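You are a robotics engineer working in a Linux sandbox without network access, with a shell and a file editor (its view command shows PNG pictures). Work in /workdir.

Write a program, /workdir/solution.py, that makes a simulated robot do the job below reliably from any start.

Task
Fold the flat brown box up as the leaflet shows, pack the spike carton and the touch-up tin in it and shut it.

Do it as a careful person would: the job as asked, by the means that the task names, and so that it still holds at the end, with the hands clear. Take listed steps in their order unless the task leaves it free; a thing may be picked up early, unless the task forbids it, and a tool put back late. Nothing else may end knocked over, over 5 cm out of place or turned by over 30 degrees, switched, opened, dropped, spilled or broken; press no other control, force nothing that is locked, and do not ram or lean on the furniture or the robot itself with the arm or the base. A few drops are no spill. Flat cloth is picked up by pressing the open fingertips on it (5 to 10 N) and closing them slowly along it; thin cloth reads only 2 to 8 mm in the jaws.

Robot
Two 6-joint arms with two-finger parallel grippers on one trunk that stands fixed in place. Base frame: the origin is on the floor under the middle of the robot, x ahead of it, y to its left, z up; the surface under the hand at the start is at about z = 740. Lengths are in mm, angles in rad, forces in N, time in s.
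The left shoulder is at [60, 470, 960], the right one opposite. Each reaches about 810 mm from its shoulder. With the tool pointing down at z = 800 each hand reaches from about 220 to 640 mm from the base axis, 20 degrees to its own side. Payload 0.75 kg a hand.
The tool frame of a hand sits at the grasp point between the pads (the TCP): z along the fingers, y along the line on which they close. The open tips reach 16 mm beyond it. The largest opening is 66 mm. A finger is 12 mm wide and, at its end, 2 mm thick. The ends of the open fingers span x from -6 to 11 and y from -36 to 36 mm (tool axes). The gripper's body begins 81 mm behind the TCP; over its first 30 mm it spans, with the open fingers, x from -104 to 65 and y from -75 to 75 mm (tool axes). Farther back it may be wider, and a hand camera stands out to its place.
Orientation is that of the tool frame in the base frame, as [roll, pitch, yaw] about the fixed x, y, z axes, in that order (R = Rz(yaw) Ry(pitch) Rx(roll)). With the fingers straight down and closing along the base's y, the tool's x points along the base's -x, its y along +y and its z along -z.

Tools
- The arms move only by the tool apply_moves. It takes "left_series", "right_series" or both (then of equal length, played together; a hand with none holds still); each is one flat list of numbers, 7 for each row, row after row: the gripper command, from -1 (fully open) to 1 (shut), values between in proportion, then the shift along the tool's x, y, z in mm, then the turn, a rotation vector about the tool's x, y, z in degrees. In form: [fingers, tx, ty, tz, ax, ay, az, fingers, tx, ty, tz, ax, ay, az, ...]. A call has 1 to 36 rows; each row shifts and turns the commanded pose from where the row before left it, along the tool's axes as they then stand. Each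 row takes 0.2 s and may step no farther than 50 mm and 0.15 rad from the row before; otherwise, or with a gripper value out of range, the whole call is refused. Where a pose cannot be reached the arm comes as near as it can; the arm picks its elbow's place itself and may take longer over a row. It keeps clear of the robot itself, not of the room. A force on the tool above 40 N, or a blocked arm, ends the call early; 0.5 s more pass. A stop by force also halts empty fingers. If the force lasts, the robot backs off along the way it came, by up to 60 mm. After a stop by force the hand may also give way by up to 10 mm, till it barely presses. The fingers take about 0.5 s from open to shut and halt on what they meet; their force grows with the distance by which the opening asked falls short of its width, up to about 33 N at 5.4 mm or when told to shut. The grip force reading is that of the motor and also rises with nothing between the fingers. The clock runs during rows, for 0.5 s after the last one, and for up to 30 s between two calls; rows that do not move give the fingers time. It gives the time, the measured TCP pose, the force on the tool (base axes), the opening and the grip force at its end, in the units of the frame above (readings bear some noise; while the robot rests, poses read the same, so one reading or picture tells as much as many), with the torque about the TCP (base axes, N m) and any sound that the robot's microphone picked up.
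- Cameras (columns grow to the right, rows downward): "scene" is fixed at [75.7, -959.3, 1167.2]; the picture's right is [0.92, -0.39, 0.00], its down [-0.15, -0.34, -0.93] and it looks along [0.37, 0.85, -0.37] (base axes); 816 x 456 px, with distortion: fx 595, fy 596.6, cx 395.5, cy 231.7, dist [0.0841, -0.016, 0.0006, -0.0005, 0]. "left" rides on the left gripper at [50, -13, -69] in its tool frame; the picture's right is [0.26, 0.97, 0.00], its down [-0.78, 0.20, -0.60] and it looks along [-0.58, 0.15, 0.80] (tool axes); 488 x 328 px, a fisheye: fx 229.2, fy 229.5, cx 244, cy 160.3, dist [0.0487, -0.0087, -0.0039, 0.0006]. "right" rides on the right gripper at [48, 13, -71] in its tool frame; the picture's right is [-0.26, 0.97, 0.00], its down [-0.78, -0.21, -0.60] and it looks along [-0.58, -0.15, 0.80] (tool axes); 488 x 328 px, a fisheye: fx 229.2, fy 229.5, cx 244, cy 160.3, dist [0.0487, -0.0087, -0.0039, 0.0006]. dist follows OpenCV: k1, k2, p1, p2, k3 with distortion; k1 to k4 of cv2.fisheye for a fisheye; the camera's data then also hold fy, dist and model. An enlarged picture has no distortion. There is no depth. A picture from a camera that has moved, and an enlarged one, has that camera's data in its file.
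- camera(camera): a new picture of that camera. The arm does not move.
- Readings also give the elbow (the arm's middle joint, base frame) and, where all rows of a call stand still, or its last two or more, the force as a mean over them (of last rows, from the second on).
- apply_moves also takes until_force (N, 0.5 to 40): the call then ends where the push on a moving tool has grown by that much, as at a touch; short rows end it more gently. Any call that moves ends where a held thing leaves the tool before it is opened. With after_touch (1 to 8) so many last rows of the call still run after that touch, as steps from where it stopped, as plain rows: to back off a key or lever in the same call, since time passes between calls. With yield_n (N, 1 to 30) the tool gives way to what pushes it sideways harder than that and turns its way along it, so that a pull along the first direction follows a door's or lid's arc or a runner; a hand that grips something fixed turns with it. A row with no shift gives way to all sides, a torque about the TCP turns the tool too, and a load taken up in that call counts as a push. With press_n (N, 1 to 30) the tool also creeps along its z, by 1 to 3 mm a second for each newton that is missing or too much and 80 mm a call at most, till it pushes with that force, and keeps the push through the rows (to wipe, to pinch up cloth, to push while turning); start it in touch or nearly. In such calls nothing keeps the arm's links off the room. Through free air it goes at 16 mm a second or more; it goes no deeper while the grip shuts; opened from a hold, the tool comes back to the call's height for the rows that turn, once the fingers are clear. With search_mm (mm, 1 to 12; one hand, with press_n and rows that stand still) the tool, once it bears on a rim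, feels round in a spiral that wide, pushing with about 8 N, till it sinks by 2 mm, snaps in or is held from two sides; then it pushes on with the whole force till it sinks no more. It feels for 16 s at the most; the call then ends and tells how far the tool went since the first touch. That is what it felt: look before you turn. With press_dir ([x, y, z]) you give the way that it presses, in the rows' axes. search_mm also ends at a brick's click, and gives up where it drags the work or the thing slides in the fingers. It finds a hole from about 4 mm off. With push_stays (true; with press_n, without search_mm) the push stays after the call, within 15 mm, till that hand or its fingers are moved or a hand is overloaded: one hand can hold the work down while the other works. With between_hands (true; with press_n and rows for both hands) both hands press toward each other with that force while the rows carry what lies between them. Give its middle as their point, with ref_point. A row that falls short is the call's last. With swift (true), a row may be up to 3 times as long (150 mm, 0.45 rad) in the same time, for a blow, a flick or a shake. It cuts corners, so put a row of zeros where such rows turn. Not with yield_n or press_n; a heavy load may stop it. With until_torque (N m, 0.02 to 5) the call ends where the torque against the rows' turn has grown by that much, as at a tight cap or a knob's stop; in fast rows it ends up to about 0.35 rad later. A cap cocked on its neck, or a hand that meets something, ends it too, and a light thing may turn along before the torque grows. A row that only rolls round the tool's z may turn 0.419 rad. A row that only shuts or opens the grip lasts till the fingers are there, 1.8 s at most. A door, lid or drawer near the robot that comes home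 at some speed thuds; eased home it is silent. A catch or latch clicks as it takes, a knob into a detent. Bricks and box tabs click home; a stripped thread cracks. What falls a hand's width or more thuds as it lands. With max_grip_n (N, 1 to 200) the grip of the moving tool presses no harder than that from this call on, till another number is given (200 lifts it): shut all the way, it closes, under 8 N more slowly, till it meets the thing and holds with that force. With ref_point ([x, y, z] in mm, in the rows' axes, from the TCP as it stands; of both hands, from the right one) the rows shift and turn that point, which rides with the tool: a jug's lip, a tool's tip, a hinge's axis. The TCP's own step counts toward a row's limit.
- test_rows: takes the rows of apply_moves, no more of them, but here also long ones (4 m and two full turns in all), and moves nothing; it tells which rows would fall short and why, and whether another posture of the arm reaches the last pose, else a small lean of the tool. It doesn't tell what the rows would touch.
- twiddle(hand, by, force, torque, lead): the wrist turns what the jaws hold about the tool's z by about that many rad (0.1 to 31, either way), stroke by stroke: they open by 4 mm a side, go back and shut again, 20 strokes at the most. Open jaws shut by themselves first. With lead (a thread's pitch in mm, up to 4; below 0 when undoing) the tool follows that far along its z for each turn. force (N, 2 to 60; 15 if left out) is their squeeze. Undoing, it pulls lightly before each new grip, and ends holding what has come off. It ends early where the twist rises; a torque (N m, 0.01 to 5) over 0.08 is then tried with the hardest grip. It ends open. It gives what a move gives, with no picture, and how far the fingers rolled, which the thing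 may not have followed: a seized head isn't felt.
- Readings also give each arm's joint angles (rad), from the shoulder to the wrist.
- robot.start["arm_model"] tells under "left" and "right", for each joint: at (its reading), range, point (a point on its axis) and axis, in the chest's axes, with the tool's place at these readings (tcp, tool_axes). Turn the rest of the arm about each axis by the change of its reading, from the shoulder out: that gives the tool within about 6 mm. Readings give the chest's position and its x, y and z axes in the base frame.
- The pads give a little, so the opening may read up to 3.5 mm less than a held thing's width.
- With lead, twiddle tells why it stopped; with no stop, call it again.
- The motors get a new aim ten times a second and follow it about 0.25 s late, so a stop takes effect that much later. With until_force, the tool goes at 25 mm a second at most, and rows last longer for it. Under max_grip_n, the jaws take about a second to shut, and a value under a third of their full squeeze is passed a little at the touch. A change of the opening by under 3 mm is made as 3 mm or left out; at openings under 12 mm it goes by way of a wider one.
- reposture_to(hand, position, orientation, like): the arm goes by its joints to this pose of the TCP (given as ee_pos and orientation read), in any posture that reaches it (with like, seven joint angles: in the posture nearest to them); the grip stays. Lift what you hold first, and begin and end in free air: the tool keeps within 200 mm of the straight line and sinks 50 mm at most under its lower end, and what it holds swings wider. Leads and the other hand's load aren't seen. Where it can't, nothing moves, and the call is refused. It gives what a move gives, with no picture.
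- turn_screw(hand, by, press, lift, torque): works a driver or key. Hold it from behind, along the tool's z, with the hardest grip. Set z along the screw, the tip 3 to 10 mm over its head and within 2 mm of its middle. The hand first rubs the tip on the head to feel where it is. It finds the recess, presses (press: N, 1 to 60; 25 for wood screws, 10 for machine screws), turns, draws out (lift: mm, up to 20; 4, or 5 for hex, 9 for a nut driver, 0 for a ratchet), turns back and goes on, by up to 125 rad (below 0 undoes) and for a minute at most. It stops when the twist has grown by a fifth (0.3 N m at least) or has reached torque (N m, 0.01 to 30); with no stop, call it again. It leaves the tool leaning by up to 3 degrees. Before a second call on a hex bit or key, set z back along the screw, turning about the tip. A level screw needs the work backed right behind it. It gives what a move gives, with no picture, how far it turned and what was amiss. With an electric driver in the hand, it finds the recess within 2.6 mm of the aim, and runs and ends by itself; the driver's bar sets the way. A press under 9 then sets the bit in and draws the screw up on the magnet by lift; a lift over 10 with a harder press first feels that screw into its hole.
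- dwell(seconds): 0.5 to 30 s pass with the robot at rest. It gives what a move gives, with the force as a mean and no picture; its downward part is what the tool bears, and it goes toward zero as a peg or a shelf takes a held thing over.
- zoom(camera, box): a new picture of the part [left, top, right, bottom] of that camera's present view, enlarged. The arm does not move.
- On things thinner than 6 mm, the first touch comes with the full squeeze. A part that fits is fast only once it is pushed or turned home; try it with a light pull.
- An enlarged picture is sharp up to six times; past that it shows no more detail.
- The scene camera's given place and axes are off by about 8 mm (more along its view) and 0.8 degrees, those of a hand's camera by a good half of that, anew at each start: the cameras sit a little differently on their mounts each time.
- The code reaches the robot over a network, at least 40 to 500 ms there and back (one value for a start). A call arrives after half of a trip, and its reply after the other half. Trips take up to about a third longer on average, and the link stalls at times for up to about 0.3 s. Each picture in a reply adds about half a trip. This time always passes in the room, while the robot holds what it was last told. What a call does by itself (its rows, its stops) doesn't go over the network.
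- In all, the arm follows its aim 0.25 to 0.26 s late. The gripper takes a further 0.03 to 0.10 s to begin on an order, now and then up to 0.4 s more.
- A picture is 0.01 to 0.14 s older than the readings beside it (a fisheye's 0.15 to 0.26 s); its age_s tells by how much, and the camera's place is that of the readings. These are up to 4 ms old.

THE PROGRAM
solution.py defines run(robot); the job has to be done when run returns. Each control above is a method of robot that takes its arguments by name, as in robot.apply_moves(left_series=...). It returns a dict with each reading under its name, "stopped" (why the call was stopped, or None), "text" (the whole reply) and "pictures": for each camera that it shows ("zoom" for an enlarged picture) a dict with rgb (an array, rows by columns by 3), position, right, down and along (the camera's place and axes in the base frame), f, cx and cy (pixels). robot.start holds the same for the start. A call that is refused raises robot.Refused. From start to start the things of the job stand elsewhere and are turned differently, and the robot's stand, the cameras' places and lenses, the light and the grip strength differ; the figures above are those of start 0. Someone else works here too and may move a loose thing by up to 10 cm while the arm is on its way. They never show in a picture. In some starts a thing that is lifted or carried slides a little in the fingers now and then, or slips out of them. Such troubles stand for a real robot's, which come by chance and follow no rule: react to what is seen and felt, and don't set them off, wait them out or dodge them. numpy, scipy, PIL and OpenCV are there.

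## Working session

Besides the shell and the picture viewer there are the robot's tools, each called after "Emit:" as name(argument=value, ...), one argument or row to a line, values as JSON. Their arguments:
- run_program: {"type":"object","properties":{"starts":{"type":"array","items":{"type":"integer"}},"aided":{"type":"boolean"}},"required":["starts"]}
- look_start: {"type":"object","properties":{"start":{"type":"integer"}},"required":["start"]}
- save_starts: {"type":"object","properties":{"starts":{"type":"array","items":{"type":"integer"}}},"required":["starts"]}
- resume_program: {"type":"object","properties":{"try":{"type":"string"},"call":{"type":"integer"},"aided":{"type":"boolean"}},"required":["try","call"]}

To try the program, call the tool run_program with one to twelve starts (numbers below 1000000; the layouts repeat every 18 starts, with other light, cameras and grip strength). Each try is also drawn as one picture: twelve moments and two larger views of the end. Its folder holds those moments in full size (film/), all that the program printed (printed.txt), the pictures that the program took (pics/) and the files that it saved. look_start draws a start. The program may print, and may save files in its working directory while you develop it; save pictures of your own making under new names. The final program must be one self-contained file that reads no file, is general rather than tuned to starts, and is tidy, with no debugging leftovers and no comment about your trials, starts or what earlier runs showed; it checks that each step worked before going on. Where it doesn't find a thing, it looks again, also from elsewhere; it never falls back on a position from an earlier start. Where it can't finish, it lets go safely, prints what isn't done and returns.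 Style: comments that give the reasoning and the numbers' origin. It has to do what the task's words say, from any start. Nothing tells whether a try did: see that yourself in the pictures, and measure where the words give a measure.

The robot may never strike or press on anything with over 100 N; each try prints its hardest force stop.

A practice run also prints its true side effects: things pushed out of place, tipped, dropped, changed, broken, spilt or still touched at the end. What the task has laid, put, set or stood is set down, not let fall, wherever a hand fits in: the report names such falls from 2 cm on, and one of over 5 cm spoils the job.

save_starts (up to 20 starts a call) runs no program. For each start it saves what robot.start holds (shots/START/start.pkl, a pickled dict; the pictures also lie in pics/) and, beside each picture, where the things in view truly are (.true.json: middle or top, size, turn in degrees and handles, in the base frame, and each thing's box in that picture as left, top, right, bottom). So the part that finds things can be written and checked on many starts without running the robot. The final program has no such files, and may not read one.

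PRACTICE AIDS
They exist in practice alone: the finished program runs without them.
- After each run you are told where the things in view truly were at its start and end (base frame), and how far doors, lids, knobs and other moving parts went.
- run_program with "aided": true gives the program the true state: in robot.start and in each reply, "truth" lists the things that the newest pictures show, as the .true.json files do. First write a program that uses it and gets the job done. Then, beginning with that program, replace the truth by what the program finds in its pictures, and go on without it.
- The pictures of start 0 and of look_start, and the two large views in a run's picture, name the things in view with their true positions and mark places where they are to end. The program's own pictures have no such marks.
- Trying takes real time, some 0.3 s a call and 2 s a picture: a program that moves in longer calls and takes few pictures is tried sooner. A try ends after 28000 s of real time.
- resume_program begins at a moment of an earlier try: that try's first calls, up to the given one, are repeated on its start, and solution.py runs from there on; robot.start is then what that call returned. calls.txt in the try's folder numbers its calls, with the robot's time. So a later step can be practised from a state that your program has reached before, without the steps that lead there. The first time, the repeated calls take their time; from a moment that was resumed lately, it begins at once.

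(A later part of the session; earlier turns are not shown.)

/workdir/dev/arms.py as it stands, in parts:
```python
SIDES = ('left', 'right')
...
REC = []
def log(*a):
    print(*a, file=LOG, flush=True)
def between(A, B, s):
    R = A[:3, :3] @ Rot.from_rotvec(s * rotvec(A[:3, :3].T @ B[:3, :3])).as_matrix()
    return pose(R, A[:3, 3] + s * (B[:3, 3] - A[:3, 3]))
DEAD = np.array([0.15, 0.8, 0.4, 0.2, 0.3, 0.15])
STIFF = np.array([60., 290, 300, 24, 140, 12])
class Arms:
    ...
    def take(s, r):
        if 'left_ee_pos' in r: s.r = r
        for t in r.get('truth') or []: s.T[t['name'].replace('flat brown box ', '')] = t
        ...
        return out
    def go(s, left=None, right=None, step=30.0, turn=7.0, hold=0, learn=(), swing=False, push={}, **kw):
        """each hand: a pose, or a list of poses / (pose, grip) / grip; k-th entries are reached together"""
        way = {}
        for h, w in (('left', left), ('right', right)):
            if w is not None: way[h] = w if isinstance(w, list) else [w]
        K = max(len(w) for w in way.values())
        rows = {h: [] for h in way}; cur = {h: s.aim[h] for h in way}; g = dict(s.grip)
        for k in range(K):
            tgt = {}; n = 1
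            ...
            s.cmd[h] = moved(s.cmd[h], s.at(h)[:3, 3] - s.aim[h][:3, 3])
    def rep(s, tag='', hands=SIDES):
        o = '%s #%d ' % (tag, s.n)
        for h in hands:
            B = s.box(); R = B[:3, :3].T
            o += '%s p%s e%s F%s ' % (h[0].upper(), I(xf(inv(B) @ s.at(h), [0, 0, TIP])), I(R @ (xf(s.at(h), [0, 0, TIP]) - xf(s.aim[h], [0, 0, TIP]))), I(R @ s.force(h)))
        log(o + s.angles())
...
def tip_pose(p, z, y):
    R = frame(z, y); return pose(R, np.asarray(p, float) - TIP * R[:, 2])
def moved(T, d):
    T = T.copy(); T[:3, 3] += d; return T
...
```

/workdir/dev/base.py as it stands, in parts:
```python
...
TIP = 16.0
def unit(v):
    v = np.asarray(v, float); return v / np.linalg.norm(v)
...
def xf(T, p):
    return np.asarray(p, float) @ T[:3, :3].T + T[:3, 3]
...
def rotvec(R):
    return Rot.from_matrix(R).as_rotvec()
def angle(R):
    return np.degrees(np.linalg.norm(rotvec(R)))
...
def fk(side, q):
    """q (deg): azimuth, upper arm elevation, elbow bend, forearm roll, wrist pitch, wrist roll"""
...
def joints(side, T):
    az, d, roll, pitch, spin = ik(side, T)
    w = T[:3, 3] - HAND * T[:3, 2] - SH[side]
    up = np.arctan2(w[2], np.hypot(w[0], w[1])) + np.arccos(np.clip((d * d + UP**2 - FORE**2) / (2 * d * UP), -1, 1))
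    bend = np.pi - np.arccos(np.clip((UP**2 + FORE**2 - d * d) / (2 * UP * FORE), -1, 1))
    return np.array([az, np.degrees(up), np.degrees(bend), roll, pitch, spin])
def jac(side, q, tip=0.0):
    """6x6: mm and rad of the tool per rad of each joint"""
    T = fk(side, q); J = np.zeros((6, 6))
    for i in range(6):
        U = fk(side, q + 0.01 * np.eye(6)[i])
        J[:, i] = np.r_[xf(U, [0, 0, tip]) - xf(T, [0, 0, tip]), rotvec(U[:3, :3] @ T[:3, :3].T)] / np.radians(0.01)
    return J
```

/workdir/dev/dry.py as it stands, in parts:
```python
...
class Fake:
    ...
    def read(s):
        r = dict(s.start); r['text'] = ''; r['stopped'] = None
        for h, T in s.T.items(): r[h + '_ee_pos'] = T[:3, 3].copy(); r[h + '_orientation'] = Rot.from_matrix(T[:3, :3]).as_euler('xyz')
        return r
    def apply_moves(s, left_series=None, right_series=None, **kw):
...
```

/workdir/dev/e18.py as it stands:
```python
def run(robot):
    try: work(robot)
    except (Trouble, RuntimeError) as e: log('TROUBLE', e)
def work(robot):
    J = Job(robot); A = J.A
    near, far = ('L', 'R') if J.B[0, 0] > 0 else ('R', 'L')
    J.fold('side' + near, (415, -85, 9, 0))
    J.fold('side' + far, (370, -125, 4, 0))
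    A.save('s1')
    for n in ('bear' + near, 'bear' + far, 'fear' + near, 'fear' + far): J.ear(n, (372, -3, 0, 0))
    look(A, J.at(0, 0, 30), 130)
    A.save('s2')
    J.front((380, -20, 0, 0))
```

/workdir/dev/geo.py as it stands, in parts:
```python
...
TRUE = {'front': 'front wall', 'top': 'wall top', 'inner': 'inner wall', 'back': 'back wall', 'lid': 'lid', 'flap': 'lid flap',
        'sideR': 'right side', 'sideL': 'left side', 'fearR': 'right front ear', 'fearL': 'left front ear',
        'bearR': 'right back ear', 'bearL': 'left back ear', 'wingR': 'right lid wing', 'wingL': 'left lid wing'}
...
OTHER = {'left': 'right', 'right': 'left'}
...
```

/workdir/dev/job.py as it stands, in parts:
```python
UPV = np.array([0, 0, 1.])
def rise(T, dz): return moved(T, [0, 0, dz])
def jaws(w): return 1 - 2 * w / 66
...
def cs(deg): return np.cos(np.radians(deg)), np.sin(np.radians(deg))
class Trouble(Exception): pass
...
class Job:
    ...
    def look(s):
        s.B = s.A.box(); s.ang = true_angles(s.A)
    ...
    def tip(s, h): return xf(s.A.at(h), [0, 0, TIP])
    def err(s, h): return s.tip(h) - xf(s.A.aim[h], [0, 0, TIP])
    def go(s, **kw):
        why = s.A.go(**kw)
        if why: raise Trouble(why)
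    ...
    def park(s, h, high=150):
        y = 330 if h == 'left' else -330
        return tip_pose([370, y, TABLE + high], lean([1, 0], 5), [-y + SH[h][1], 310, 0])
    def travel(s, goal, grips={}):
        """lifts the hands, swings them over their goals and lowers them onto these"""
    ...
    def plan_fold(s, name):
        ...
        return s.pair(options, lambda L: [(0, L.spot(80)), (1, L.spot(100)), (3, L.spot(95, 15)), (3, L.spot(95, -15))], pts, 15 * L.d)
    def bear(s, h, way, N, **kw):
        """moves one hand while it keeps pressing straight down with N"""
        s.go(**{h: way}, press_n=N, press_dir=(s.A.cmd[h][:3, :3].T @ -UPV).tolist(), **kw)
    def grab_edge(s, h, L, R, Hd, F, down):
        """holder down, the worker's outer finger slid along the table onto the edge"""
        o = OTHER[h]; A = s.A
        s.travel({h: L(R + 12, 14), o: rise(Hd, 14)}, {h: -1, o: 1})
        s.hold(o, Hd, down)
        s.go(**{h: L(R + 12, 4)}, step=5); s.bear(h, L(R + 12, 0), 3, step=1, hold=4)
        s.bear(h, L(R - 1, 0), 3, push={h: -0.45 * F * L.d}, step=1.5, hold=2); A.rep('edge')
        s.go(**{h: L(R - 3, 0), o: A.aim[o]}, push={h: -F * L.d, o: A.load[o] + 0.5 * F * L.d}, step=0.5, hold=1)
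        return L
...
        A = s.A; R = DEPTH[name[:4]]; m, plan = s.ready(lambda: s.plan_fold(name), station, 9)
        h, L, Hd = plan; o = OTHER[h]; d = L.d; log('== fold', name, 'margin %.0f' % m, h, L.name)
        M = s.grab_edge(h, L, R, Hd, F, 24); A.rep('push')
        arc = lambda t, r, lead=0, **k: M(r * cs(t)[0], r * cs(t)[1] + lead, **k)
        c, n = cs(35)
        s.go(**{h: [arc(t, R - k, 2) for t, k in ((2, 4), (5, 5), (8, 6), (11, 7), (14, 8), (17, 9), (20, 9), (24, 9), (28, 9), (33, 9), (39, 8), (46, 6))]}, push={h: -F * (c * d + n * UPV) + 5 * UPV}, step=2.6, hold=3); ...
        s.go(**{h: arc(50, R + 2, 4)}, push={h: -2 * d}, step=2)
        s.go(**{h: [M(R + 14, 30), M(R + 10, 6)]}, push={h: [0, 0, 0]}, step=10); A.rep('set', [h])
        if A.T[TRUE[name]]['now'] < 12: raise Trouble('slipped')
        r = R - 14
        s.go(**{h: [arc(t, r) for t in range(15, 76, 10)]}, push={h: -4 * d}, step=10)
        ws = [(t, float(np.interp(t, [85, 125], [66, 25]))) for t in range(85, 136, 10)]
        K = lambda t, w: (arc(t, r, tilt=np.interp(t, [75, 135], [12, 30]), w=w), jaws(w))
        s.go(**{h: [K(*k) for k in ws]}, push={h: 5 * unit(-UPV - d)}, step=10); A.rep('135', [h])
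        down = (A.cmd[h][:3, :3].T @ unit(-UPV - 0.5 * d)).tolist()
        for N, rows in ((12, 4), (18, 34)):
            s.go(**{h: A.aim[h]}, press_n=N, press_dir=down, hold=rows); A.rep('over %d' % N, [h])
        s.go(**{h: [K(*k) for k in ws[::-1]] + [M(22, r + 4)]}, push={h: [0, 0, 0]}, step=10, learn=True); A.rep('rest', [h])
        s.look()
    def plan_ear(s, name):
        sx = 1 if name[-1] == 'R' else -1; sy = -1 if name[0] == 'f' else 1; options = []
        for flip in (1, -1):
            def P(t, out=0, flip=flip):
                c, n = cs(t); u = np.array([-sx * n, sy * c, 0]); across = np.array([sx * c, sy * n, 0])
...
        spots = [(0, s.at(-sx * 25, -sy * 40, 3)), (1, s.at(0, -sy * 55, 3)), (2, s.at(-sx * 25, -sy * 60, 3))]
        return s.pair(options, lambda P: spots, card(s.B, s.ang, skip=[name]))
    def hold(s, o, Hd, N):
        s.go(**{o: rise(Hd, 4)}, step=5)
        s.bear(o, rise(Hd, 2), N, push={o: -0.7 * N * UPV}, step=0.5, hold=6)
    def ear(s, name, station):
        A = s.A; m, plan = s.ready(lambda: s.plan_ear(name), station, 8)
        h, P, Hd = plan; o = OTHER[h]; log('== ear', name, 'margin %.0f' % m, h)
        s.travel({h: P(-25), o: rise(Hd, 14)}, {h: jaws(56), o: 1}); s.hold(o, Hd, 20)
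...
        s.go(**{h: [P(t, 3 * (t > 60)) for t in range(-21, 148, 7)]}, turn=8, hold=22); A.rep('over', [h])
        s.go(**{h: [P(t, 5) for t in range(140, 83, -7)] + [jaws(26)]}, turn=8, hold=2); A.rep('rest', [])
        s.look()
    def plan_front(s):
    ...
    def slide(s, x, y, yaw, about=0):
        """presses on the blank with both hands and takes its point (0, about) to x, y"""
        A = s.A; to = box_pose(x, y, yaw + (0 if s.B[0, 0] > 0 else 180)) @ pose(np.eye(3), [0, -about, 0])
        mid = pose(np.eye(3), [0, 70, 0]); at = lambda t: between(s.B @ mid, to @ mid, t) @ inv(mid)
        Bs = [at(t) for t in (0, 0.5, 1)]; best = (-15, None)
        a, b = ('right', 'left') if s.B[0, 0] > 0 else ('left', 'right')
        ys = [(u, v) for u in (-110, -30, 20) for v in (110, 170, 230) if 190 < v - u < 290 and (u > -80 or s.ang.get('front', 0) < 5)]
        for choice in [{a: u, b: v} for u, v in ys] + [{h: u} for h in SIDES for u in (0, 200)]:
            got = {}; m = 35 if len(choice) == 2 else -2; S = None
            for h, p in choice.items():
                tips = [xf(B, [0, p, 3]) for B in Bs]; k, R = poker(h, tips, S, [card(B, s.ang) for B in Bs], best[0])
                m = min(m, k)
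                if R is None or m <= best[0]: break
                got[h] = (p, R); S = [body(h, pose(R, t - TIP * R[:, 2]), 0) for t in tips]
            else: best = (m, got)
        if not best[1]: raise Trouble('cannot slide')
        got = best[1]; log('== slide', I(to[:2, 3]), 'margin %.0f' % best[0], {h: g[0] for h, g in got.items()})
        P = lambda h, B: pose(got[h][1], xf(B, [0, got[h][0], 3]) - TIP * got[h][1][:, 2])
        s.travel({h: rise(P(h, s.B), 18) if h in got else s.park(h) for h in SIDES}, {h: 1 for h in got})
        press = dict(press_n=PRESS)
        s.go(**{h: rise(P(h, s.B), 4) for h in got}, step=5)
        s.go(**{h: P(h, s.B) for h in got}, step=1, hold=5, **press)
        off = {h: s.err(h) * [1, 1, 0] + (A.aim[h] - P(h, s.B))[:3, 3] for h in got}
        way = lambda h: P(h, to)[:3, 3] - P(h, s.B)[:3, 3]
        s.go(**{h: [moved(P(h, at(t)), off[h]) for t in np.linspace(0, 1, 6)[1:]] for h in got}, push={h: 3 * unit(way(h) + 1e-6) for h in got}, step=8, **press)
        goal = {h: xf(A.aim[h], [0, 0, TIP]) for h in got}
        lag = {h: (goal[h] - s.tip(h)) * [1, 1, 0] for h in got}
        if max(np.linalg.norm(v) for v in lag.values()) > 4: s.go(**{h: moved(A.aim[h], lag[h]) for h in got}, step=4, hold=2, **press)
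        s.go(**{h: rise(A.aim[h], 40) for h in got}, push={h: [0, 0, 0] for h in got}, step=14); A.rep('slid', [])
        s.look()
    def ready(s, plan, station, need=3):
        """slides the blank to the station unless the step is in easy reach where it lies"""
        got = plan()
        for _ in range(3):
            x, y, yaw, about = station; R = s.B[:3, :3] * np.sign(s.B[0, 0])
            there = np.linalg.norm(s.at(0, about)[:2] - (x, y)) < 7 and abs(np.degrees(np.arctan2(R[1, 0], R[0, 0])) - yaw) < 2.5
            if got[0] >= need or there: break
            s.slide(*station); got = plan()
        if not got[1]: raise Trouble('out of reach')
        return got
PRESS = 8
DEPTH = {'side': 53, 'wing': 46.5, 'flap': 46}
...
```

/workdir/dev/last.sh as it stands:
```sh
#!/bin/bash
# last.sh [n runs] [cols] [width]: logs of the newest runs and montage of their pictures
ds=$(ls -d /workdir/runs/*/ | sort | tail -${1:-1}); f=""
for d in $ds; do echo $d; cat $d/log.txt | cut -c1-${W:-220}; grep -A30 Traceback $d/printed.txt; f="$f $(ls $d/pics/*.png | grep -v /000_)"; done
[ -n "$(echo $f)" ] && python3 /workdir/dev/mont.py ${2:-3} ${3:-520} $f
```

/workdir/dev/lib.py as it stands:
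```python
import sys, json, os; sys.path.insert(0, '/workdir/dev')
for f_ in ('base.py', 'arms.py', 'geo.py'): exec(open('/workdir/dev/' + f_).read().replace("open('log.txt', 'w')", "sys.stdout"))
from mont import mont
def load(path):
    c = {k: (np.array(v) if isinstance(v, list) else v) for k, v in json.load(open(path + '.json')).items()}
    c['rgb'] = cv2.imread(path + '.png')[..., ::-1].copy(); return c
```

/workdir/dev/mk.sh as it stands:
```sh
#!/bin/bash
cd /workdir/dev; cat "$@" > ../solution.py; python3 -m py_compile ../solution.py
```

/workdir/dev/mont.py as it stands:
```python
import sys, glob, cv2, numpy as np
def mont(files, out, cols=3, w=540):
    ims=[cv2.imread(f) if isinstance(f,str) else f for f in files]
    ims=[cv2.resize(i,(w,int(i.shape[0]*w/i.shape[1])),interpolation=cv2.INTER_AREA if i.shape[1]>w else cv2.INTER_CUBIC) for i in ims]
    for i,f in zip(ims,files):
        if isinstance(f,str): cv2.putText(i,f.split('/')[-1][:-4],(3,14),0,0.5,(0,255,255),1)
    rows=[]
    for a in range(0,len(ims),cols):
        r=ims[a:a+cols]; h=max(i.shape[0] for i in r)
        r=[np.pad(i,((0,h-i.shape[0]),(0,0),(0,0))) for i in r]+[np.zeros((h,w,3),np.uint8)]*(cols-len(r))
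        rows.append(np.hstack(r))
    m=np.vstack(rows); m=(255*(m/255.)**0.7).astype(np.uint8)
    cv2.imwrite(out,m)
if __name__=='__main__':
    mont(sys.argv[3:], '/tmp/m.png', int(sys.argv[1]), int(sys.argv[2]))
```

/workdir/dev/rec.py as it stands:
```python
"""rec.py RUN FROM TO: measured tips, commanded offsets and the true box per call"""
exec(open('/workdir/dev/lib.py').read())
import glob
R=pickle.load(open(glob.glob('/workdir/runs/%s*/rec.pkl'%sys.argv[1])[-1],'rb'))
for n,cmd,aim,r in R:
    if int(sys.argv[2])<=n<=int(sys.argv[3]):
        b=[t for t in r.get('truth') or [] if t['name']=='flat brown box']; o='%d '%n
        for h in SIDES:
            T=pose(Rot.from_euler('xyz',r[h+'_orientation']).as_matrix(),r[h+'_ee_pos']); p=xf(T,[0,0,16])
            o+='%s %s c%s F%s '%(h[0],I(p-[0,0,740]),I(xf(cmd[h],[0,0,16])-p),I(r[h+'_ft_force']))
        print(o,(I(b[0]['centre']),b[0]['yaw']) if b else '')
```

```bash
cd /workdir; python3 dev/rec.py 038 3 8; python3 dev/rec.py 038 17 19;  python3 dev/rec.py 038 27 33; python3 dev/rec.py 038 42 62
```

```text
3 l (464,-21,11) c(1,-2,0) F(-4,4,3) r (337,-57,18) c(-2,-4,-6) F(1,2,3)  ('(442,9,742)', -164.0)
4 l (465,-23,10) c(-1,0,-9) F(-6,5,7) r (337,-57,18) c(-1,-5,-8) F(-1,1,3)  ('(443,8,741)', -164.0)
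5 l (468,-26,10) c(-16,20,-46) F(-1,1,26) r (337,-58,18) c(-1,-4,-8) F(1,2,2)  ('(446,5,741)', -164.0)
6 l (468,-26,10) c(-16,20,-46) F(0,-1,25) r (337,-58,10) c(-1,-3,-7) F(0,0,3)  ('(446,5,741)', -164.0)
7 l (468,-26,10) c(-16,20,-46) F(0,-1,24) r (337,-58,6) c(-1,-3,-7) F(0,-1,3)  ('(446,5,741)', -164.0)
8 l (468,-26,10) c(-16,20,-46) F(0,-2,22) r (355,-62,6) c(14,-4,-3) F(-12,-11,10)  ('(446,5,741)', -164.0)
17 l (469,-25,10) c(-56,-7,-48) F(7,2,25) r (384,-43,29) c(-8,-2,26) F(6,7,-3)  ('(447,6,741)', -164.0)
18 l (463,-22,96) c(2,-2,17) F(1,-1,-4) r (376,-43,98) c(3,1,10) F(0,1,-4)  ('(426,6,742)', -163.0)
19 l (416,112,97) c(0,0,-3) F(-4,5,1) r (478,-100,98) c(-1,-1,-5) F(-5,-4,1)  ('(426,6,742)', -163.0)
27 l (348,-138,94) c(-2,-1,1) F(-1,1,2) r (471,-141,94) c(2,-1,1) F(-9,-4,0)  ('(350,-117,742)', -174.0)
28 l (347,-137,10) c(-2,0,-2) F(-2,5,4) r (470,-141,14) c(-1,-3,-2) F(-1,-1,2)  ('(351,-119,742)', -174.0)
29 l (348,-138,10) c(-2,0,-9) F(-5,6,6) r (470,-141,14) c(-3,-3,-9) F(1,0,1)  ('(352,-120,741)', -174.0)
30 l (350,-142,9) c(-11,23,-47) F(-2,6,28) r (470,-141,13) c(-2,-3,-8) F(0,0,2)  ('(354,-124,741)', -174.0)
31 l (350,-142,9) c(-11,23,-47) F(-3,5,28) r (469,-142,8) c(1,-2,-5) F(-7,-4,2)  ('(354,-124,741)', -174.0)
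32 l (350,-142,9) c(-11,23,-47) F(-2,3,27) r (469,-142,8) c(1,-2,-9) F(-6,-4,6)  ('(354,-124,741)', -174.0)
33 l (350,-142,9) c(-11,23,-47) F(-3,4,27) r (464,-142,7) c(-23,7,-12) F(9,0,6)  ('(354,-124,741)', -174.0)
42 l (352,-142,9) c(37,46,-45) F(-9,1,28) r (416,-145,25) c(16,-1,23) F(-5,-2,3)  ('(355,-124,741)', -174.0)
43 l (343,-139,88) c(3,-1,25) F(0,-1,-4) r (429,-146,98) c(4,1,11) F(-1,0,-5)  ('(368,-104,741)', -175.0)
44 l (367,328,151) c(1,4,2) F(5,-2,-1) r (366,-173,102) c(-3,0,2) F(6,4,-3)  ('(368,-104,741)', -175.0)
45 l (344,-72,94) c(3,2,3) F(-6,7,1) r (267,-246,101) c(-3,0,0) F(4,4,0)  ('(368,-104,741)', -175.0)
46 l (345,-72,13) c(3,1,-2) F(-5,6,4) r (267,-245,28) c(-6,-4,-6) F(2,1,3)  ('(369,-105,741)', -175.0)
47 l (347,-74,12) c(1,3,-11) F(-6,8,10) r (267,-246,27) c(-3,-3,-5) F(1,0,2)  ('(371,-108,741)', -175.0)
48 l (348,-75,12) c(-4,22,-42) F(3,-7,22) r (267,-246,27) c(-3,-3,-4) F(1,1,2)  ('(372,-108,741)', -175.0)
49 l (348,-75,12) c(-4,22,-42) F(2,-6,21) r (267,-248,26) c(-6,-1,-4) F(4,0,2)  ('(372,-108,741)', -175.0)
50 l (333,-81,12) c(10,29,-43) F(-2,-8,23) r (315,-176,32) c(-19,-2,-8) F(12,7,0)  ('(351,-120,741)', 177.0)
51 l (333,-81,12) c(11,29,-43) F(-2,-7,22) r (314,-176,32) c(-19,-2,-8) F(12,8,1)  ('(350,-120,741)', 177.0)
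52 l (333,-81,12) c(11,29,-42) F(-3,-5,21) r (320,-211,28) c(0,0,3) F(4,4,-3)  ('(350,-120,741)', 177.0)
53 l (350,-67,100) c(0,-5,13) F(2,-1,-3) r (319,-212,99) c(4,3,6) F(0,0,-3)  ('(354,-106,741)', 176.0)
54 l (331,-57,97) c(-3,-3,10) F(4,-6,-4) r (444,-239,94) c(3,1,0) F(-6,-3,0)  ('(354,-106,741)', 176.0)
55 l (328,-55,14) c(-3,-4,-5) F(-4,5,3) r (446,-239,24) c(-3,-2,-5) F(2,1,2)  ('(354,-106,741)', 176.0)
56 l (332,-60,12) c(-5,1,-11) F(-4,7,6) r (446,-239,24) c(-3,-4,-8) F(0,1,2)  ('(354,-107,741)', 176.0)
57 l (333,-62,11) c(-9,19,-37) F(2,-2,20) r (446,-239,24) c(-2,-4,-7) F(1,1,2)  ('(355,-109,741)', 176.0)
58 l (332,-63,11) c(-8,20,-37) F(1,-2,20) r (447,-240,23) c(-3,0,-4) F(-1,-2,1)  ('(353,-110,742)', 175.0)
59 l (330,-64,11) c(-7,21,-38) F(0,-3,20) r (401,-163,26) c(9,-8,-3) F(-4,0,-1)  ('(348,-113,741)', 171.0)
60 l (330,-64,11) c(-7,21,-38) F(0,-2,20) r (401,-163,26) c(9,-8,-3) F(-5,0,-1)  ('(348,-113,741)', 171.0)
61 l (331,-64,11) c(-8,20,-37) F(1,-1,20) r (391,-204,28) c(1,-1,4) F(6,3,-3)  ('(352,-112,741)', 173.0)
62 l (328,-61,102) c(1,0,10) F(1,-1,-4) r (390,-204,98) c(4,0,8) F(0,0,-4)  ('(349,-104,741)', 173.0)
```

```bash
cd /workdir/dev
python3 - <<'E'
s=open('job.py').read()
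s=s.replace("""            def P(t, out=0, flip=flip):
                c, n = cs(t); u = np.array([-sx * n, sy * c, 0]); across = np.array([sx * c, sy * n, 0])
                return s.B @ tip_pose([sx * (86.5 - out), sy * 78.3, 27] + 37 * u, -UPV, flip * across)
            options.append((0, [(P(t), 20) for t in (-25, 15, 55, 100, 147)], P))""","""            def P(t, inward=0, flip=flip):
                c, n = cs(t); u = np.array([-sx * n, sy * c, 0]); c, n = cs(max(t, -6)); across = np.array([sx * c, sy * n, 0])
                return s.B @ tip_pose([sx * (86.5 - inward), sy * 78.3, 24] + 34 * u, -UPV, flip * across)
            options.append((0, [(P(t), 20) for t in (-27, 30, 65, 100, 141)], P))""")
s=s.replace("s.travel({h: P(-25), o: rise(Hd, 14)}, {h: jaws(56), o: 1})","s.travel({h: P(-27), o: rise(Hd, 22)}, {h: -1, o: 1})")
s=s.replace("s.go(**{h: [1, 1]}, hold=2); A.rep('grip %.1f' % A.r[h + '_gripper_width'])\n        s.go(**{h: [P(t, 3 * (t > 60)) for t in range(-21, 148, 7)]}","s.go(**{h: [(P(-18), jaws(30)), (P(-6), 1)]}, hold=2); A.rep('grip %.1f' % A.r[h + '_gripper_width'])\n        s.go(**{h: [P(t, 3 * (t > 60)) for t in range(1, 142, 7)]}")
s=s.replace("[P(t, 5) for t in range(140, 83, -7)] + [jaws(26)]}, turn=8, hold=2); A.rep('rest', [])\n        s.look()","[P(t, 6) for t in range(134, 83, -7)] + [jaws(26)]}, turn=8, hold=2)\n        s.release(o); A.rep('rest', []); s.look()")
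s=s.replace("""        s.go(**{o: rise(Hd, 4)}, step=5)
        s.bear(o, rise(Hd, 2), N, push={o: -0.7 * N * UPV}, step=0.5, hold=6)
""","""        s.bear(o, rise(Hd, 8), 3, step=4, hold=3)
        s.bear(o, rise(Hd, 6), N, push={o: -0.75 * N * UPV}, step=0.4, hold=6)
    def release(s, o):
        s.go(**{o: s.A.aim[o]}, push={o: s.A.load[o] * UPV})
        s.go(**{o: rise(s.A.aim[o], 20)}, push={o: [0, 0, 0]}, step=4)
        s.go(**{o: rise(s.A.aim[o], 30)}, step=10, learn=True)
""")
s=s.replace("o: rise(Hd, 14)}, {h: -1, o: 1})\n        s.hold","o: rise(Hd, 22)}, {h: -1, o: 1})\n        s.hold")
s=s.replace("""        s.go(**{h: [K(*k) for k in ws[::-1]] + [M(22, r + 4)]}, push={h: [0, 0, 0]}, step=10, learn=True); A.rep('rest', [h])
""","""        s.go(**{h: [arc(t, r + k, tilt=30, w=25) for t, k in ((120, 8), (100, 16), (80, 22), (65, 28))]}, push={h: [0, 0, 0]}, step=6, learn=True)
        s.release(o); A.rep('rest', [h])
""")
open('job.py','w').write(s)
E
./mk.sh base.py arms.py geo.py job.py e18.py
```

```text
(no output)
```

Emit:
run_program(
  starts=[3],
  aided=true,
)

```text
start 3: the program ran to its end; ended at 89 s after 33 calls; force stops 1, the hardest at 40 N; side effects: kit box is still touched; picture: runs/039_start3/film.png
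truly, at the start (base frame, mm): flat brown box middle [442.0, 9.0, 742.0], turned -164.0 degrees; spike carton middle [620.0, 271.0, 750.0], turned 24.0 degrees; flat brown box inside top [442.0, 8.0, 743.0], turned -164.0 degrees; touch-up tin middle [347.0, 264.0, 750.0], turned 120.0 degrees; flat brown box right side middle [333.0, -23.0, 742.0], turned to -0.0 degrees (shut 90.0, open 0.0); flat brown box right front ear middle [303.0, 81.0, 742.0], turned to -0.0 degrees (shut 90.0, open 0.0); flat brown box right back ear middle [364.0, -126.0, 742.0], turned to -0.0 degrees (shut 90.0, open 0.0); flat brown box inner wall middle [395.0, 170.0, 742.0], turned to 0.0 degrees (shut 90.0, open 0.0); flat brown box wall top middle [403.0, 142.0, 742.0], turned to -0.0 degrees (shut 90.0, open 0.0); flat brown box front wall middle [411.0, 113.0, 742.0], turned to 0.0 degrees (shut 90.0, open 0.0); flat brown box back wall middle [473.0, -94.0, 742.0], turned to -0.1 degrees (shut 90.0, open 0.0); flat brown box right lid wing middle [404.0, -225.0, 741.0], turned to -0.0 degrees (shut 90.0, open 0.0); flat brown box left front ear middle [520.0, 144.0, 742.0], turned to -0.0 degrees (shut 90.0, open 0.0); flat brown box left side middle [551.0, 41.0, 742.0], turned to -0.0 degrees (shut 90.0, open 0.0); flat brown box lid middle [502.0, -193.0, 741.0], turned to 0.1 degrees (shut 90.0, open 0.0); flat brown box left back ear middle [581.0, -62.0, 742.0], turned to -0.0 degrees (shut 90.0, open 0.0)
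truly, at the end (base frame, mm): flat brown box middle [377.0, -102.0, 741.0], turned -172.0 degrees; spike carton middle [620.0, 271.0, 750.0], turned 24.0 degrees; flat brown box inside top [377.0, -103.0, 743.0], turned -172.0 degrees; touch-up tin middle [347.0, 264.0, 750.0], turned 120.0 degrees; flat brown box left side middle [489.0, -85.0, 742.0], turned to 0.2 degrees (shut 90.0, open 0.0); flat brown box left back ear middle [505.0, -192.0, 742.0], turned to 0.1 degrees (shut 90.0, open 0.0); flat brown box right side middle [289.0, -115.0, 768.0], turned to 85.2 degrees (shut 90.0, open 0.0); flat brown box back wall middle [393.0, -209.0, 742.0], turned to 0.1 degrees (shut 90.0, open 0.0); flat brown box front wall middle [361.0, 5.0, 742.0], turned to 0.0 degrees (shut 90.0, open 0.0); flat brown box right back ear middle [285.0, -217.0, 766.0], turned to -41.2 degrees (shut 90.0, open 0.0); flat brown box right front ear middle [256.0, -18.0, 766.0], turned to -41.1 degrees (shut 90.0, open 0.0); flat brown box wall top middle [357.0, 35.0, 742.0], turned to 1.0 degrees (shut 90.0, open 0.0); flat brown box left front ear middle [473.0, 21.0, 742.0], turned to 0.2 degrees (shut 90.0, open 0.0); flat brown box left lid wing middle [510.0, -299.0, 742.0], turned to 0.2 degrees (shut 90.0, open 0.0); flat brown box inner wall middle [352.0, 64.0, 742.0], turned to 0.0 degrees (shut 90.0, open 0.0); flat brown box lid middle [408.0, -311.0, 742.0], turned to -0.1 degrees (shut 90.0, open 0.0)
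truly, parts that move: flat brown box right side turns from 90 (shut) to 0 (open) degrees: -0 at the start, -0 to 160.6 on the way, 85.2 at the end; flat brown box right front ear turns from 90 (shut) to 0 (open) degrees: -0 at the start, -77 to 0.2 on the way, -41.1 at the end; flat brown box right back ear turns from 90 (shut) to 0 (open) degrees: -0 at the start, -77 to 0.1 on the way, -41.2 at the end; flat brown box inner wall turns from 90 (shut) to 0 (open) degrees: 0 at the start, 0 to 0 on the way, 0 at the end; flat brown box wall top turns from 90 (shut) to 0 (open) degrees: -0 at the start, -0 to 1 on the way, 1 at the end; flat brown box front wall turns from 90 (shut) to 0 (open) degrees: 0 at the start, -0.1 to 0.3 on the way, 0 at the end; flat brown box back wall turns from 90 (shut) to 0 (open) degrees: -0.1 at the start, -0.1 to 0.2 on the way, 0.1 at the end; flat brown box right lid wing turns from 90 (shut) to 0 (open) degrees: -0 at the start, -0 to 0.6 on the way, 0.6 at the end
```

```bash
cd /workdir; dev/last.sh 1 2 800 2>&1 | grep -v '^push\|^lift\|^135\|^over 12' | sed 's/,74[12]) y/)/; s/ t0//'
```

```text
/workdir/runs/039_start3/
== fold sideR margin 17 right (-36, 0, 1)
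edge #8 L p(-13,36,10) e(-3,6,1) F(-2,3,25) R p(106,39,6) e(-4,11,0) F(14,7,10) box(447,4)-164 
set #12 R p(123,28,11) e(2,-1,-2) F(5,4,3) box(447,5)-164 RS=26 
over 18 #16 R p(42,27,22) e(-10,-1,-12) F(11,4,19) box(447,5)-164 RBE=-77 RFE=-77 RS=161 
rest #20 R p(97,37,48) e(-8,1,-19) F(-4,-4,-4) box(442,11)-164 RBE=-41 RFE=-41 RS=85 
== slide (370,-125) margin 34 {'left': -110, 'right': 110}
slid #28 box(376,-100)-172 RBE=-41 RFE=-41 RS=85 WT=1 
== fold sideL margin 17 right (36, 24, -1)
   !! 33 ['stopped in row 6 (left hand): the force on the tool passed its limit at 40 N (the readings are from after the stop); the commanded pose is now the measured one']
TROUBLE stopped in row 6 (left hand): the force on the tool passed its limit at 40 N (the readings are from after the stop); the commanded pose is now the measured one
```

```bash
cd /workdir/dev; cp arms.py arms_old.py; cp job.py job_old.py; python3 - <<'E'
s=open('arms.py').read()
a=s.index("    def go(s, left=None"); b=s.index("    def rep(s")
new='''    def command(s, h, T, load):
        """the pose to ask for, so that the soft, sticky joints bring the tip to T while it pushes with load"""
        q = joints(h, T)
        return fk(h, q + DEAD * s.fr[h] + np.degrees(jac(h, q, TIP)[:3].T @ load / 1000 / STIFF))
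    def go(s, left=None, right=None, step=30.0, turn=7.0, hold=0, learn=False, swing=False, push={}, press=None, along=None, **kw):
        """each hand: a pose, or a list of poses / (pose, grip) / grip; k-th entries are reached together"""
        way = {h: w if isinstance(w, list) else [w] for h, w in (('left', left), ('right', right)) if w is not None}
        rows = {h: [] for h in way}; cur = {h: s.aim[h] for h in way}; g = dict(s.grip)
        for k in range(max(len(w) for w in way.values())):
            tgt = {}; n = 1
            for h, w in way.items():
                e = w[k] if k < len(w) else cur[h]
                if isinstance(e, tuple): e, g[h] = e
                elif np.isscalar(e): g[h] = e; e = cur[h]
                tgt[h] = e
            if swing:
                Q = {h: (joints(h, cur[h]), joints(h, tgt[h])) for h in way}
                at = lambda h, t: fk(h, Q[h][0] + t * (Q[h][1] - Q[h][0]))
            else: at = lambda h, t: between(cur[h], tgt[h], t)
            for h in way:
                Ts = [at(h, t) for t in np.linspace(0, 1, 11 if swing else 2)]
                for a, b in zip(Ts, Ts[1:]): n = max(n, int(np.ceil((len(Ts) - 1) * apart(a, b, step, turn) - 1e-6)))
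            for h in way: rows[h] += [(at(h, (i + 1) / n), g[h]) for i in range(n)]
            cur = tgt
        N = len(next(iter(rows.values())))
        want = {h: np.array(push.get(h, s.load[h]), float) for h in way}; down = {}
        if press:
            down = {h: s.aim[h][:3, 2] if along is None else unit(along) for h in way}
            want = {h: w + (press - w @ down[h]) * down[h] for h, w in want.items()}
            kw['press_n'] = press
            if along is not None: kw['press_dir'] = (s.cmd[next(iter(way))][:3, :3].T @ unit(along)).tolist()
        cmds = []; last = dict(s.cmd)
        for k in range(N + hold):
            now = {}
            for h in way:
                T = rows[h][min(k, N - 1)][0]
                if not press: s.fr[h] = np.clip(s.fr[h] + (joints(h, T) - joints(h, s.aim[h])) / 0.3, -1, 1)
                s.aim[h] = T; s.load[h] = s.load[h] + (want[h] - s.load[h]) / max(N - k, 1)
                now[h] = s.command(h, T, s.load[h])
            n = int(max(apart(last[h], now[h], 46, 8.2) for h in way)) + 1
            cmds += [{h: (between(last[h], now[h], (i + 1) / n), rows[h][min(k, N - 1)][1]) for h in way} for i in range(n)]; last = now
        for a in range(0, len(cmds), 36):
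            args = {h + '_series': [] for h in way}
            for row in cmds[a:a + 36]:
                for h, (T, gr) in row.items():
                    R = s.cmd[h][:3, :3]; shift = T[:3, 3] - s.cmd[h][:3, 3]; s.cmd[h] = T; s.grip[h] = gr
                    if press: shift -= (shift @ down[h]) * down[h]
                    args[h + '_series'] += [float(gr), *(R.T @ shift).tolist(), *np.degrees(rotvec(R.T @ T[:3, :3])).tolist()]
            r = s.robot.apply_moves(**args, **kw); s.take(r); s.n += 1
            extra = [l for l in r['text'].split('\\n') if l and not l.startswith(('t:', 'left_', 'right_', 'chest', 'left joints', 'right joints', 'stops so far'))]
            REC.append((s.n, dict(s.cmd), dict(s.aim), {k: v for k, v in r.items() if k != 'pictures'})); pickle.dump(REC, open('rec.pkl', 'wb'))
            if extra: log('   !!', s.n, extra)
            if r['stopped'] or 'out of reach' in r['text']:
                for h in way: s.aim[h] = s.cmd[h] = s.at(h); s.fr[h] = np.zeros(6); s.load[h] = np.zeros(3)
                return r['stopped'] or 'out of reach'
        for h in way:
            off = s.at(h)[:3, 3] - s.aim[h][:3, 3]
            if press: s.aim[h] = moved(s.aim[h], (off @ down[h]) * down[h]); s.cmd[h] = s.command(h, s.aim[h], s.load[h])
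            elif learn: s.cmd[h] = moved(s.cmd[h], off)
'''
s=s[:a]+new+s[b:]
s=s.replace("DEAD = np.array","def apart(A, B, mm, deg):\n    return max(np.linalg.norm(A[:3, 3] - B[:3, 3]) / mm, angle(A[:3, :3].T @ B[:3, :3]) / deg)\nDEAD = np.array")
open('arms.py','w').write(s)
s=open('job.py').read()
a=s.index("    def bear(s"); b=s.index("    def plan_ear")
new='''    def hold(s, o, N):
        s.go(**{o: s.A.aim[o]}, press=3, along=-UPV, hold=6)
        s.go(**{o: [s.A.aim[o]] * 6}, press=N, along=-UPV, hold=6)
    def release(s, o):
        A = s.A
        s.go(**{o: [A.aim[o]] * 2}, push={o: A.load[o] * UPV})
        s.go(**{o: [rise(A.aim[o], k) for k in (1, 2, 3, 4, 6, 8)]}, push={o: [0, 0, 0]})
        s.go(**{o: rise(A.aim[o], 30)}, step=10, learn=True)
    def grab_edge(s, h, L, R, Hd, F, down):
        """holder down, the worker's outer finger slid along the table onto the edge"""
        o = OTHER[h]; A = s.A
        s.travel({h: L(R + 12, 18), o: rise(Hd, 22)}, {h: -1, o: 1})
        s.hold(o, down)
        s.go(**{h: A.aim[h]}, press=3, along=-UPV, hold=6); z = s.tip(h)[2] - xf(L(R, 0), [0, 0, TIP])[2]
        M = lambda *k, **kw: rise(L(*k, **kw), z); log('   table at %.1f' % z)
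        s.go(**{h: M(R - 1, 0)}, press=3, along=-UPV, push={h: -0.45 * F * L.d}, step=1.5, hold=2); A.rep('edge')
        s.go(**{h: M(R - 3, 0), o: A.aim[o]}, push={h: -F * L.d, o: A.load[o] + 0.5 * F * L.d}, step=0.5, hold=1)
        return M
    def fold(s, name, station, F=15):
        A = s.A; R = DEPTH[name[:4]]; m, plan = s.ready(lambda: s.plan_fold(name), station, 9)
        h, L, Hd = plan; o = OTHER[h]; d = L.d; log('== fold', name, 'margin %.0f' % m, h, L.name)
        M = s.grab_edge(h, L, R, Hd, F, 24); A.rep('push')
        arc = lambda t, r, lead=0, **k: M(r * cs(t)[0], r * cs(t)[1] + lead, **k)
        c, n = cs(35)
        s.go(**{h: [arc(t, R - k, 2) for t, k in ((2, 4), (5, 5), (8, 6), (11, 7), (14, 8), (17, 9), (20, 9), (24, 9), (28, 9), (33, 9), (39, 8), (46, 6))]}, push={h: -F * (c * d + n * UPV) + 5 * UPV}, step=2.6, hold=3); A.rep('lifted', [h])
        s.go(**{h: arc(50, R + 2, 4)}, push={h: -2 * d}, step=2)
        s.go(**{h: M(R + 14, 30)}, push={h: [0, 0, 0]}, step=10, learn=True)
        s.go(**{h: M(R + 10, 5)}, step=10); A.rep('set', [h])
        if A.T[TRUE[name]]['now'] < 12: raise Trouble('slipped')
        r = R - 14
        s.go(**{h: [arc(t, r) for t in range(15, 76, 10)]}, push={h: -4 * d}, step=10)
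        ws = [(t, float(np.interp(t, [85, 125], [66, 25]))) for t in range(85, 136, 10)]
        K = lambda t, w: (arc(t, r, tilt=np.interp(t, [75, 135], [12, 30]), w=w), jaws(w))
        s.go(**{h: [K(*k) for k in ws]}, push={h: 5 * unit(-UPV - d)}, step=10); A.rep('135', [h])
        for N, rows in ((12, 4), (18, 32)):
            s.go(**{h: [A.aim[h]] * 3}, press=N, along=-UPV - 0.5 * d, hold=rows); A.rep('over %d' % N, [h])
        s.go(**{h: [K(*k) for k in ws[:1:-1]]}, push={h: [0, 0, 0]}, step=5)
        s.go(**{h: [K(*ws[1]), (M(26, r + 4), -1), M(26, 75)]}, step=10, learn=True)
        s.release(o); A.rep('rest', [h])
        s.look()
'''
s=s[:a]+new+s[b:]
a=s.index("    def hold(s, o, Hd, N)"); b=s.index("    def ear(s")
s=s[:a]+s[b:]
s=s.replace("s.hold(o, Hd, 20)","s.hold(o, 20)")
a=s.index("        s.travel({h: rise(P(h, s.B), 18)"); b=s.index("    def ready(s")
new='''        s.travel({h: rise(P(h, s.B), 22) if h in got else s.park(h) for h in SIDES}, {h: 1 for h in got})
        s.go(**{h: rise(P(h, s.B), 12) for h in got}, step=5)
        s.go(**{h: A.aim[h] for h in got}, press=3, hold=5)
        s.go(**{h: [A.aim[h]] * 3 for h in got}, press=PRESS, hold=4)
        off = {h: s.err(h) * [1, 1, 0] + (A.aim[h] - P(h, s.B))[:3, 3] for h in got}
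        way = lambda h: P(h, to)[:3, 3] - P(h, s.B)[:3, 3]
        s.go(**{h: [moved(P(h, at(t)), off[h]) for t in np.linspace(0, 1, 6)[1:]] for h in got}, push={h: 3 * unit(way(h) + 1e-6) for h in got}, step=8, press=PRESS)
        lag = {h: -s.err(h) * [1, 1, 0] for h in got}
        if max(np.linalg.norm(v) for v in lag.values()) > 4: s.go(**{h: moved(A.aim[h], lag[h]) for h in got}, step=4, hold=2, press=PRESS)
        here = {h: moved(A.aim[h], s.err(h)) for h in got}
        s.go(**{h: [rise(here[h], k) for k in (2, 4, 8)] for h in got}, push={h: [0, 0, 0] for h in got}, step=14)
        s.go(**{h: rise(here[h], 40) for h in got}, step=14, learn=True); A.rep('slid', [])
        s.look()
'''
s=s[:a]+new+s[b:]
open('job.py','w').write(s)
E
./mk.sh base.py arms.py geo.py job.py e18.py
```

```text
(no output)
```

Emit:
run_program(
  starts=[3],
  aided=true,
)

```text
start 3: the program ran to its end; ended at 382 s after 141 calls; force stops 0; side effects: kit box is still touched; kit box front is still touched; kit box inner is still touched; picture: runs/040_start3/film.png
truly, at the start (base frame, mm): flat brown box middle [442.0, 9.0, 742.0], turned -164.0 degrees; spike carton middle [620.0, 271.0, 750.0], turned 24.0 degrees; flat brown box inside top [442.0, 8.0, 743.0], turned -164.0 degrees; touch-up tin middle [347.0, 264.0, 750.0], turned 120.0 degrees; flat brown box right side middle [333.0, -23.0, 742.0], turned to -0.0 degrees (shut 90.0, open 0.0); flat brown box right front ear middle [303.0, 81.0, 742.0], turned to -0.0 degrees (shut 90.0, open 0.0); flat brown box right back ear middle [364.0, -126.0, 742.0], turned to -0.0 degrees (shut 90.0, open 0.0); flat brown box inner wall middle [395.0, 170.0, 742.0], turned to 0.0 degrees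 (shut 90.0, open 0.0); flat brown box wall top middle [403.0, 142.0, 742.0], turned to -0.0 degrees (shut 90.0, open 0.0); flat brown box front wall middle [411.0, 113.0, 742.0], turned to 0.0 degrees (shut 90.0, open 0.0); flat brown box back wall middle [473.0, -94.0, 742.0], turned to -0.1 degrees (shut 90.0, open 0.0); flat brown box right lid wing middle [404.0, -225.0, 741.0], turned to -0.0 degrees (shut 90.0, open 0.0); flat brown box left front ear middle [520.0, 144.0, 742.0], turned to -0.0 degrees (shut 90.0, open 0.0); flat brown box left side middle [551.0, 41.0, 742.0], turned to -0.0 degrees (shut 90.0, open 0.0); flat brown box lid middle [502.0, -193.0, 741.0], turned to 0.1 degrees (shut 90.0, open 0.0); flat brown box left back ear middle [581.0, -62.0, 742.0], turned to -0.0 degrees (shut 90.0, open 0.0)
truly, at the end (base frame, mm): flat brown box middle [374.0, 2.0, 741.0], turned -179.0 degrees; spike carton middle [620.0, 271.0, 750.0], turned 24.0 degrees; flat brown box inside top [374.0, 0.0, 743.0], turned -179.0 degrees; touch-up tin middle [347.0, 264.0, 750.0], turned 120.0 degrees; flat brown box inner wall middle [373.0, 60.0, 787.0], turned to 110.7 degrees (shut 90.0, open 0.0); flat brown box wall top middle [373.0, 83.0, 798.0], turned to 13.5 degrees (shut 90.0, open 0.0); flat brown box front wall middle [373.0, 83.0, 768.0], turned to 89.3 degrees (shut 90.0, open 0.0); flat brown box left front ear middle [433.0, 81.0, 771.0], turned to 89.5 degrees (shut 90.0, open 0.0); flat brown box right front ear middle [313.0, 79.0, 771.0], turned to 89.5 degrees (shut 90.0, open 0.0); flat brown box left back ear middle [436.0, -81.0, 771.0], turned to 80.8 degrees (shut 90.0, open 0.0); flat brown box back wall middle [375.0, -107.0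, 742.0], turned to 0.1 degrees (shut 90.0, open 0.0); flat brown box left side middle [463.0, 3.0, 768.0], turned to 83.1 degrees (shut 90.0, open 0.0); flat brown box right back ear middle [314.0, -83.0, 771.0], turned to 80.1 degrees (shut 90.0, open 0.0); flat brown box right side middle [284.0, 0.0, 768.0], turned to 83.8 degrees (shut 90.0, open 0.0); flat brown box lid middle [376.0, -210.0, 742.0], turned to -0.2 degrees (shut 90.0, open 0.0); flat brown box right lid wing middle [274.0, -214.0, 742.0], turned to 0.6 degrees (shut 90.0, open 0.0)
truly, parts that move: flat brown box right side turns from 90 (shut) to 0 (open) degrees: -0 at the start, -0 to 160.7 on the way, 83.8 at the end; flat brown box right front ear turns from 90 (shut) to 0 (open) degrees: -0 at the start, -77.2 to 140.9 on the way, 89.5 at the end; flat brown box right back ear turns from 90 (shut) to 0 (open) degrees: -0 at the start, -77.2 to 139 on the way, 80.1 at the end; flat brown box inner wall turns from 90 (shut) to 0 (open) degrees: 0 at the start, 0 to 110.7 on the way, 110.7 at the end; flat brown box wall top turns from 90 (shut) to 0 (open) degrees: -0 at the start, -0 to 15.2 on the way, 13.5 at the end; flat brown box front wall turns from 90 (shut) to 0 (open) degrees: 0 at the start, -0.1 to 90.5 on the way, 89.3 at the end; flat brown box back wall turns from 90 (shut) to 0 (open) degrees: -0.1 at the start, -0.1 to 1.1 on the way, 0.1 at the end; flat brown box right lid wing turns from 90 (shut) to 0 (open) degrees: -0 at the start, -0 to 0.7 on the way, 0.6 at the end
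```

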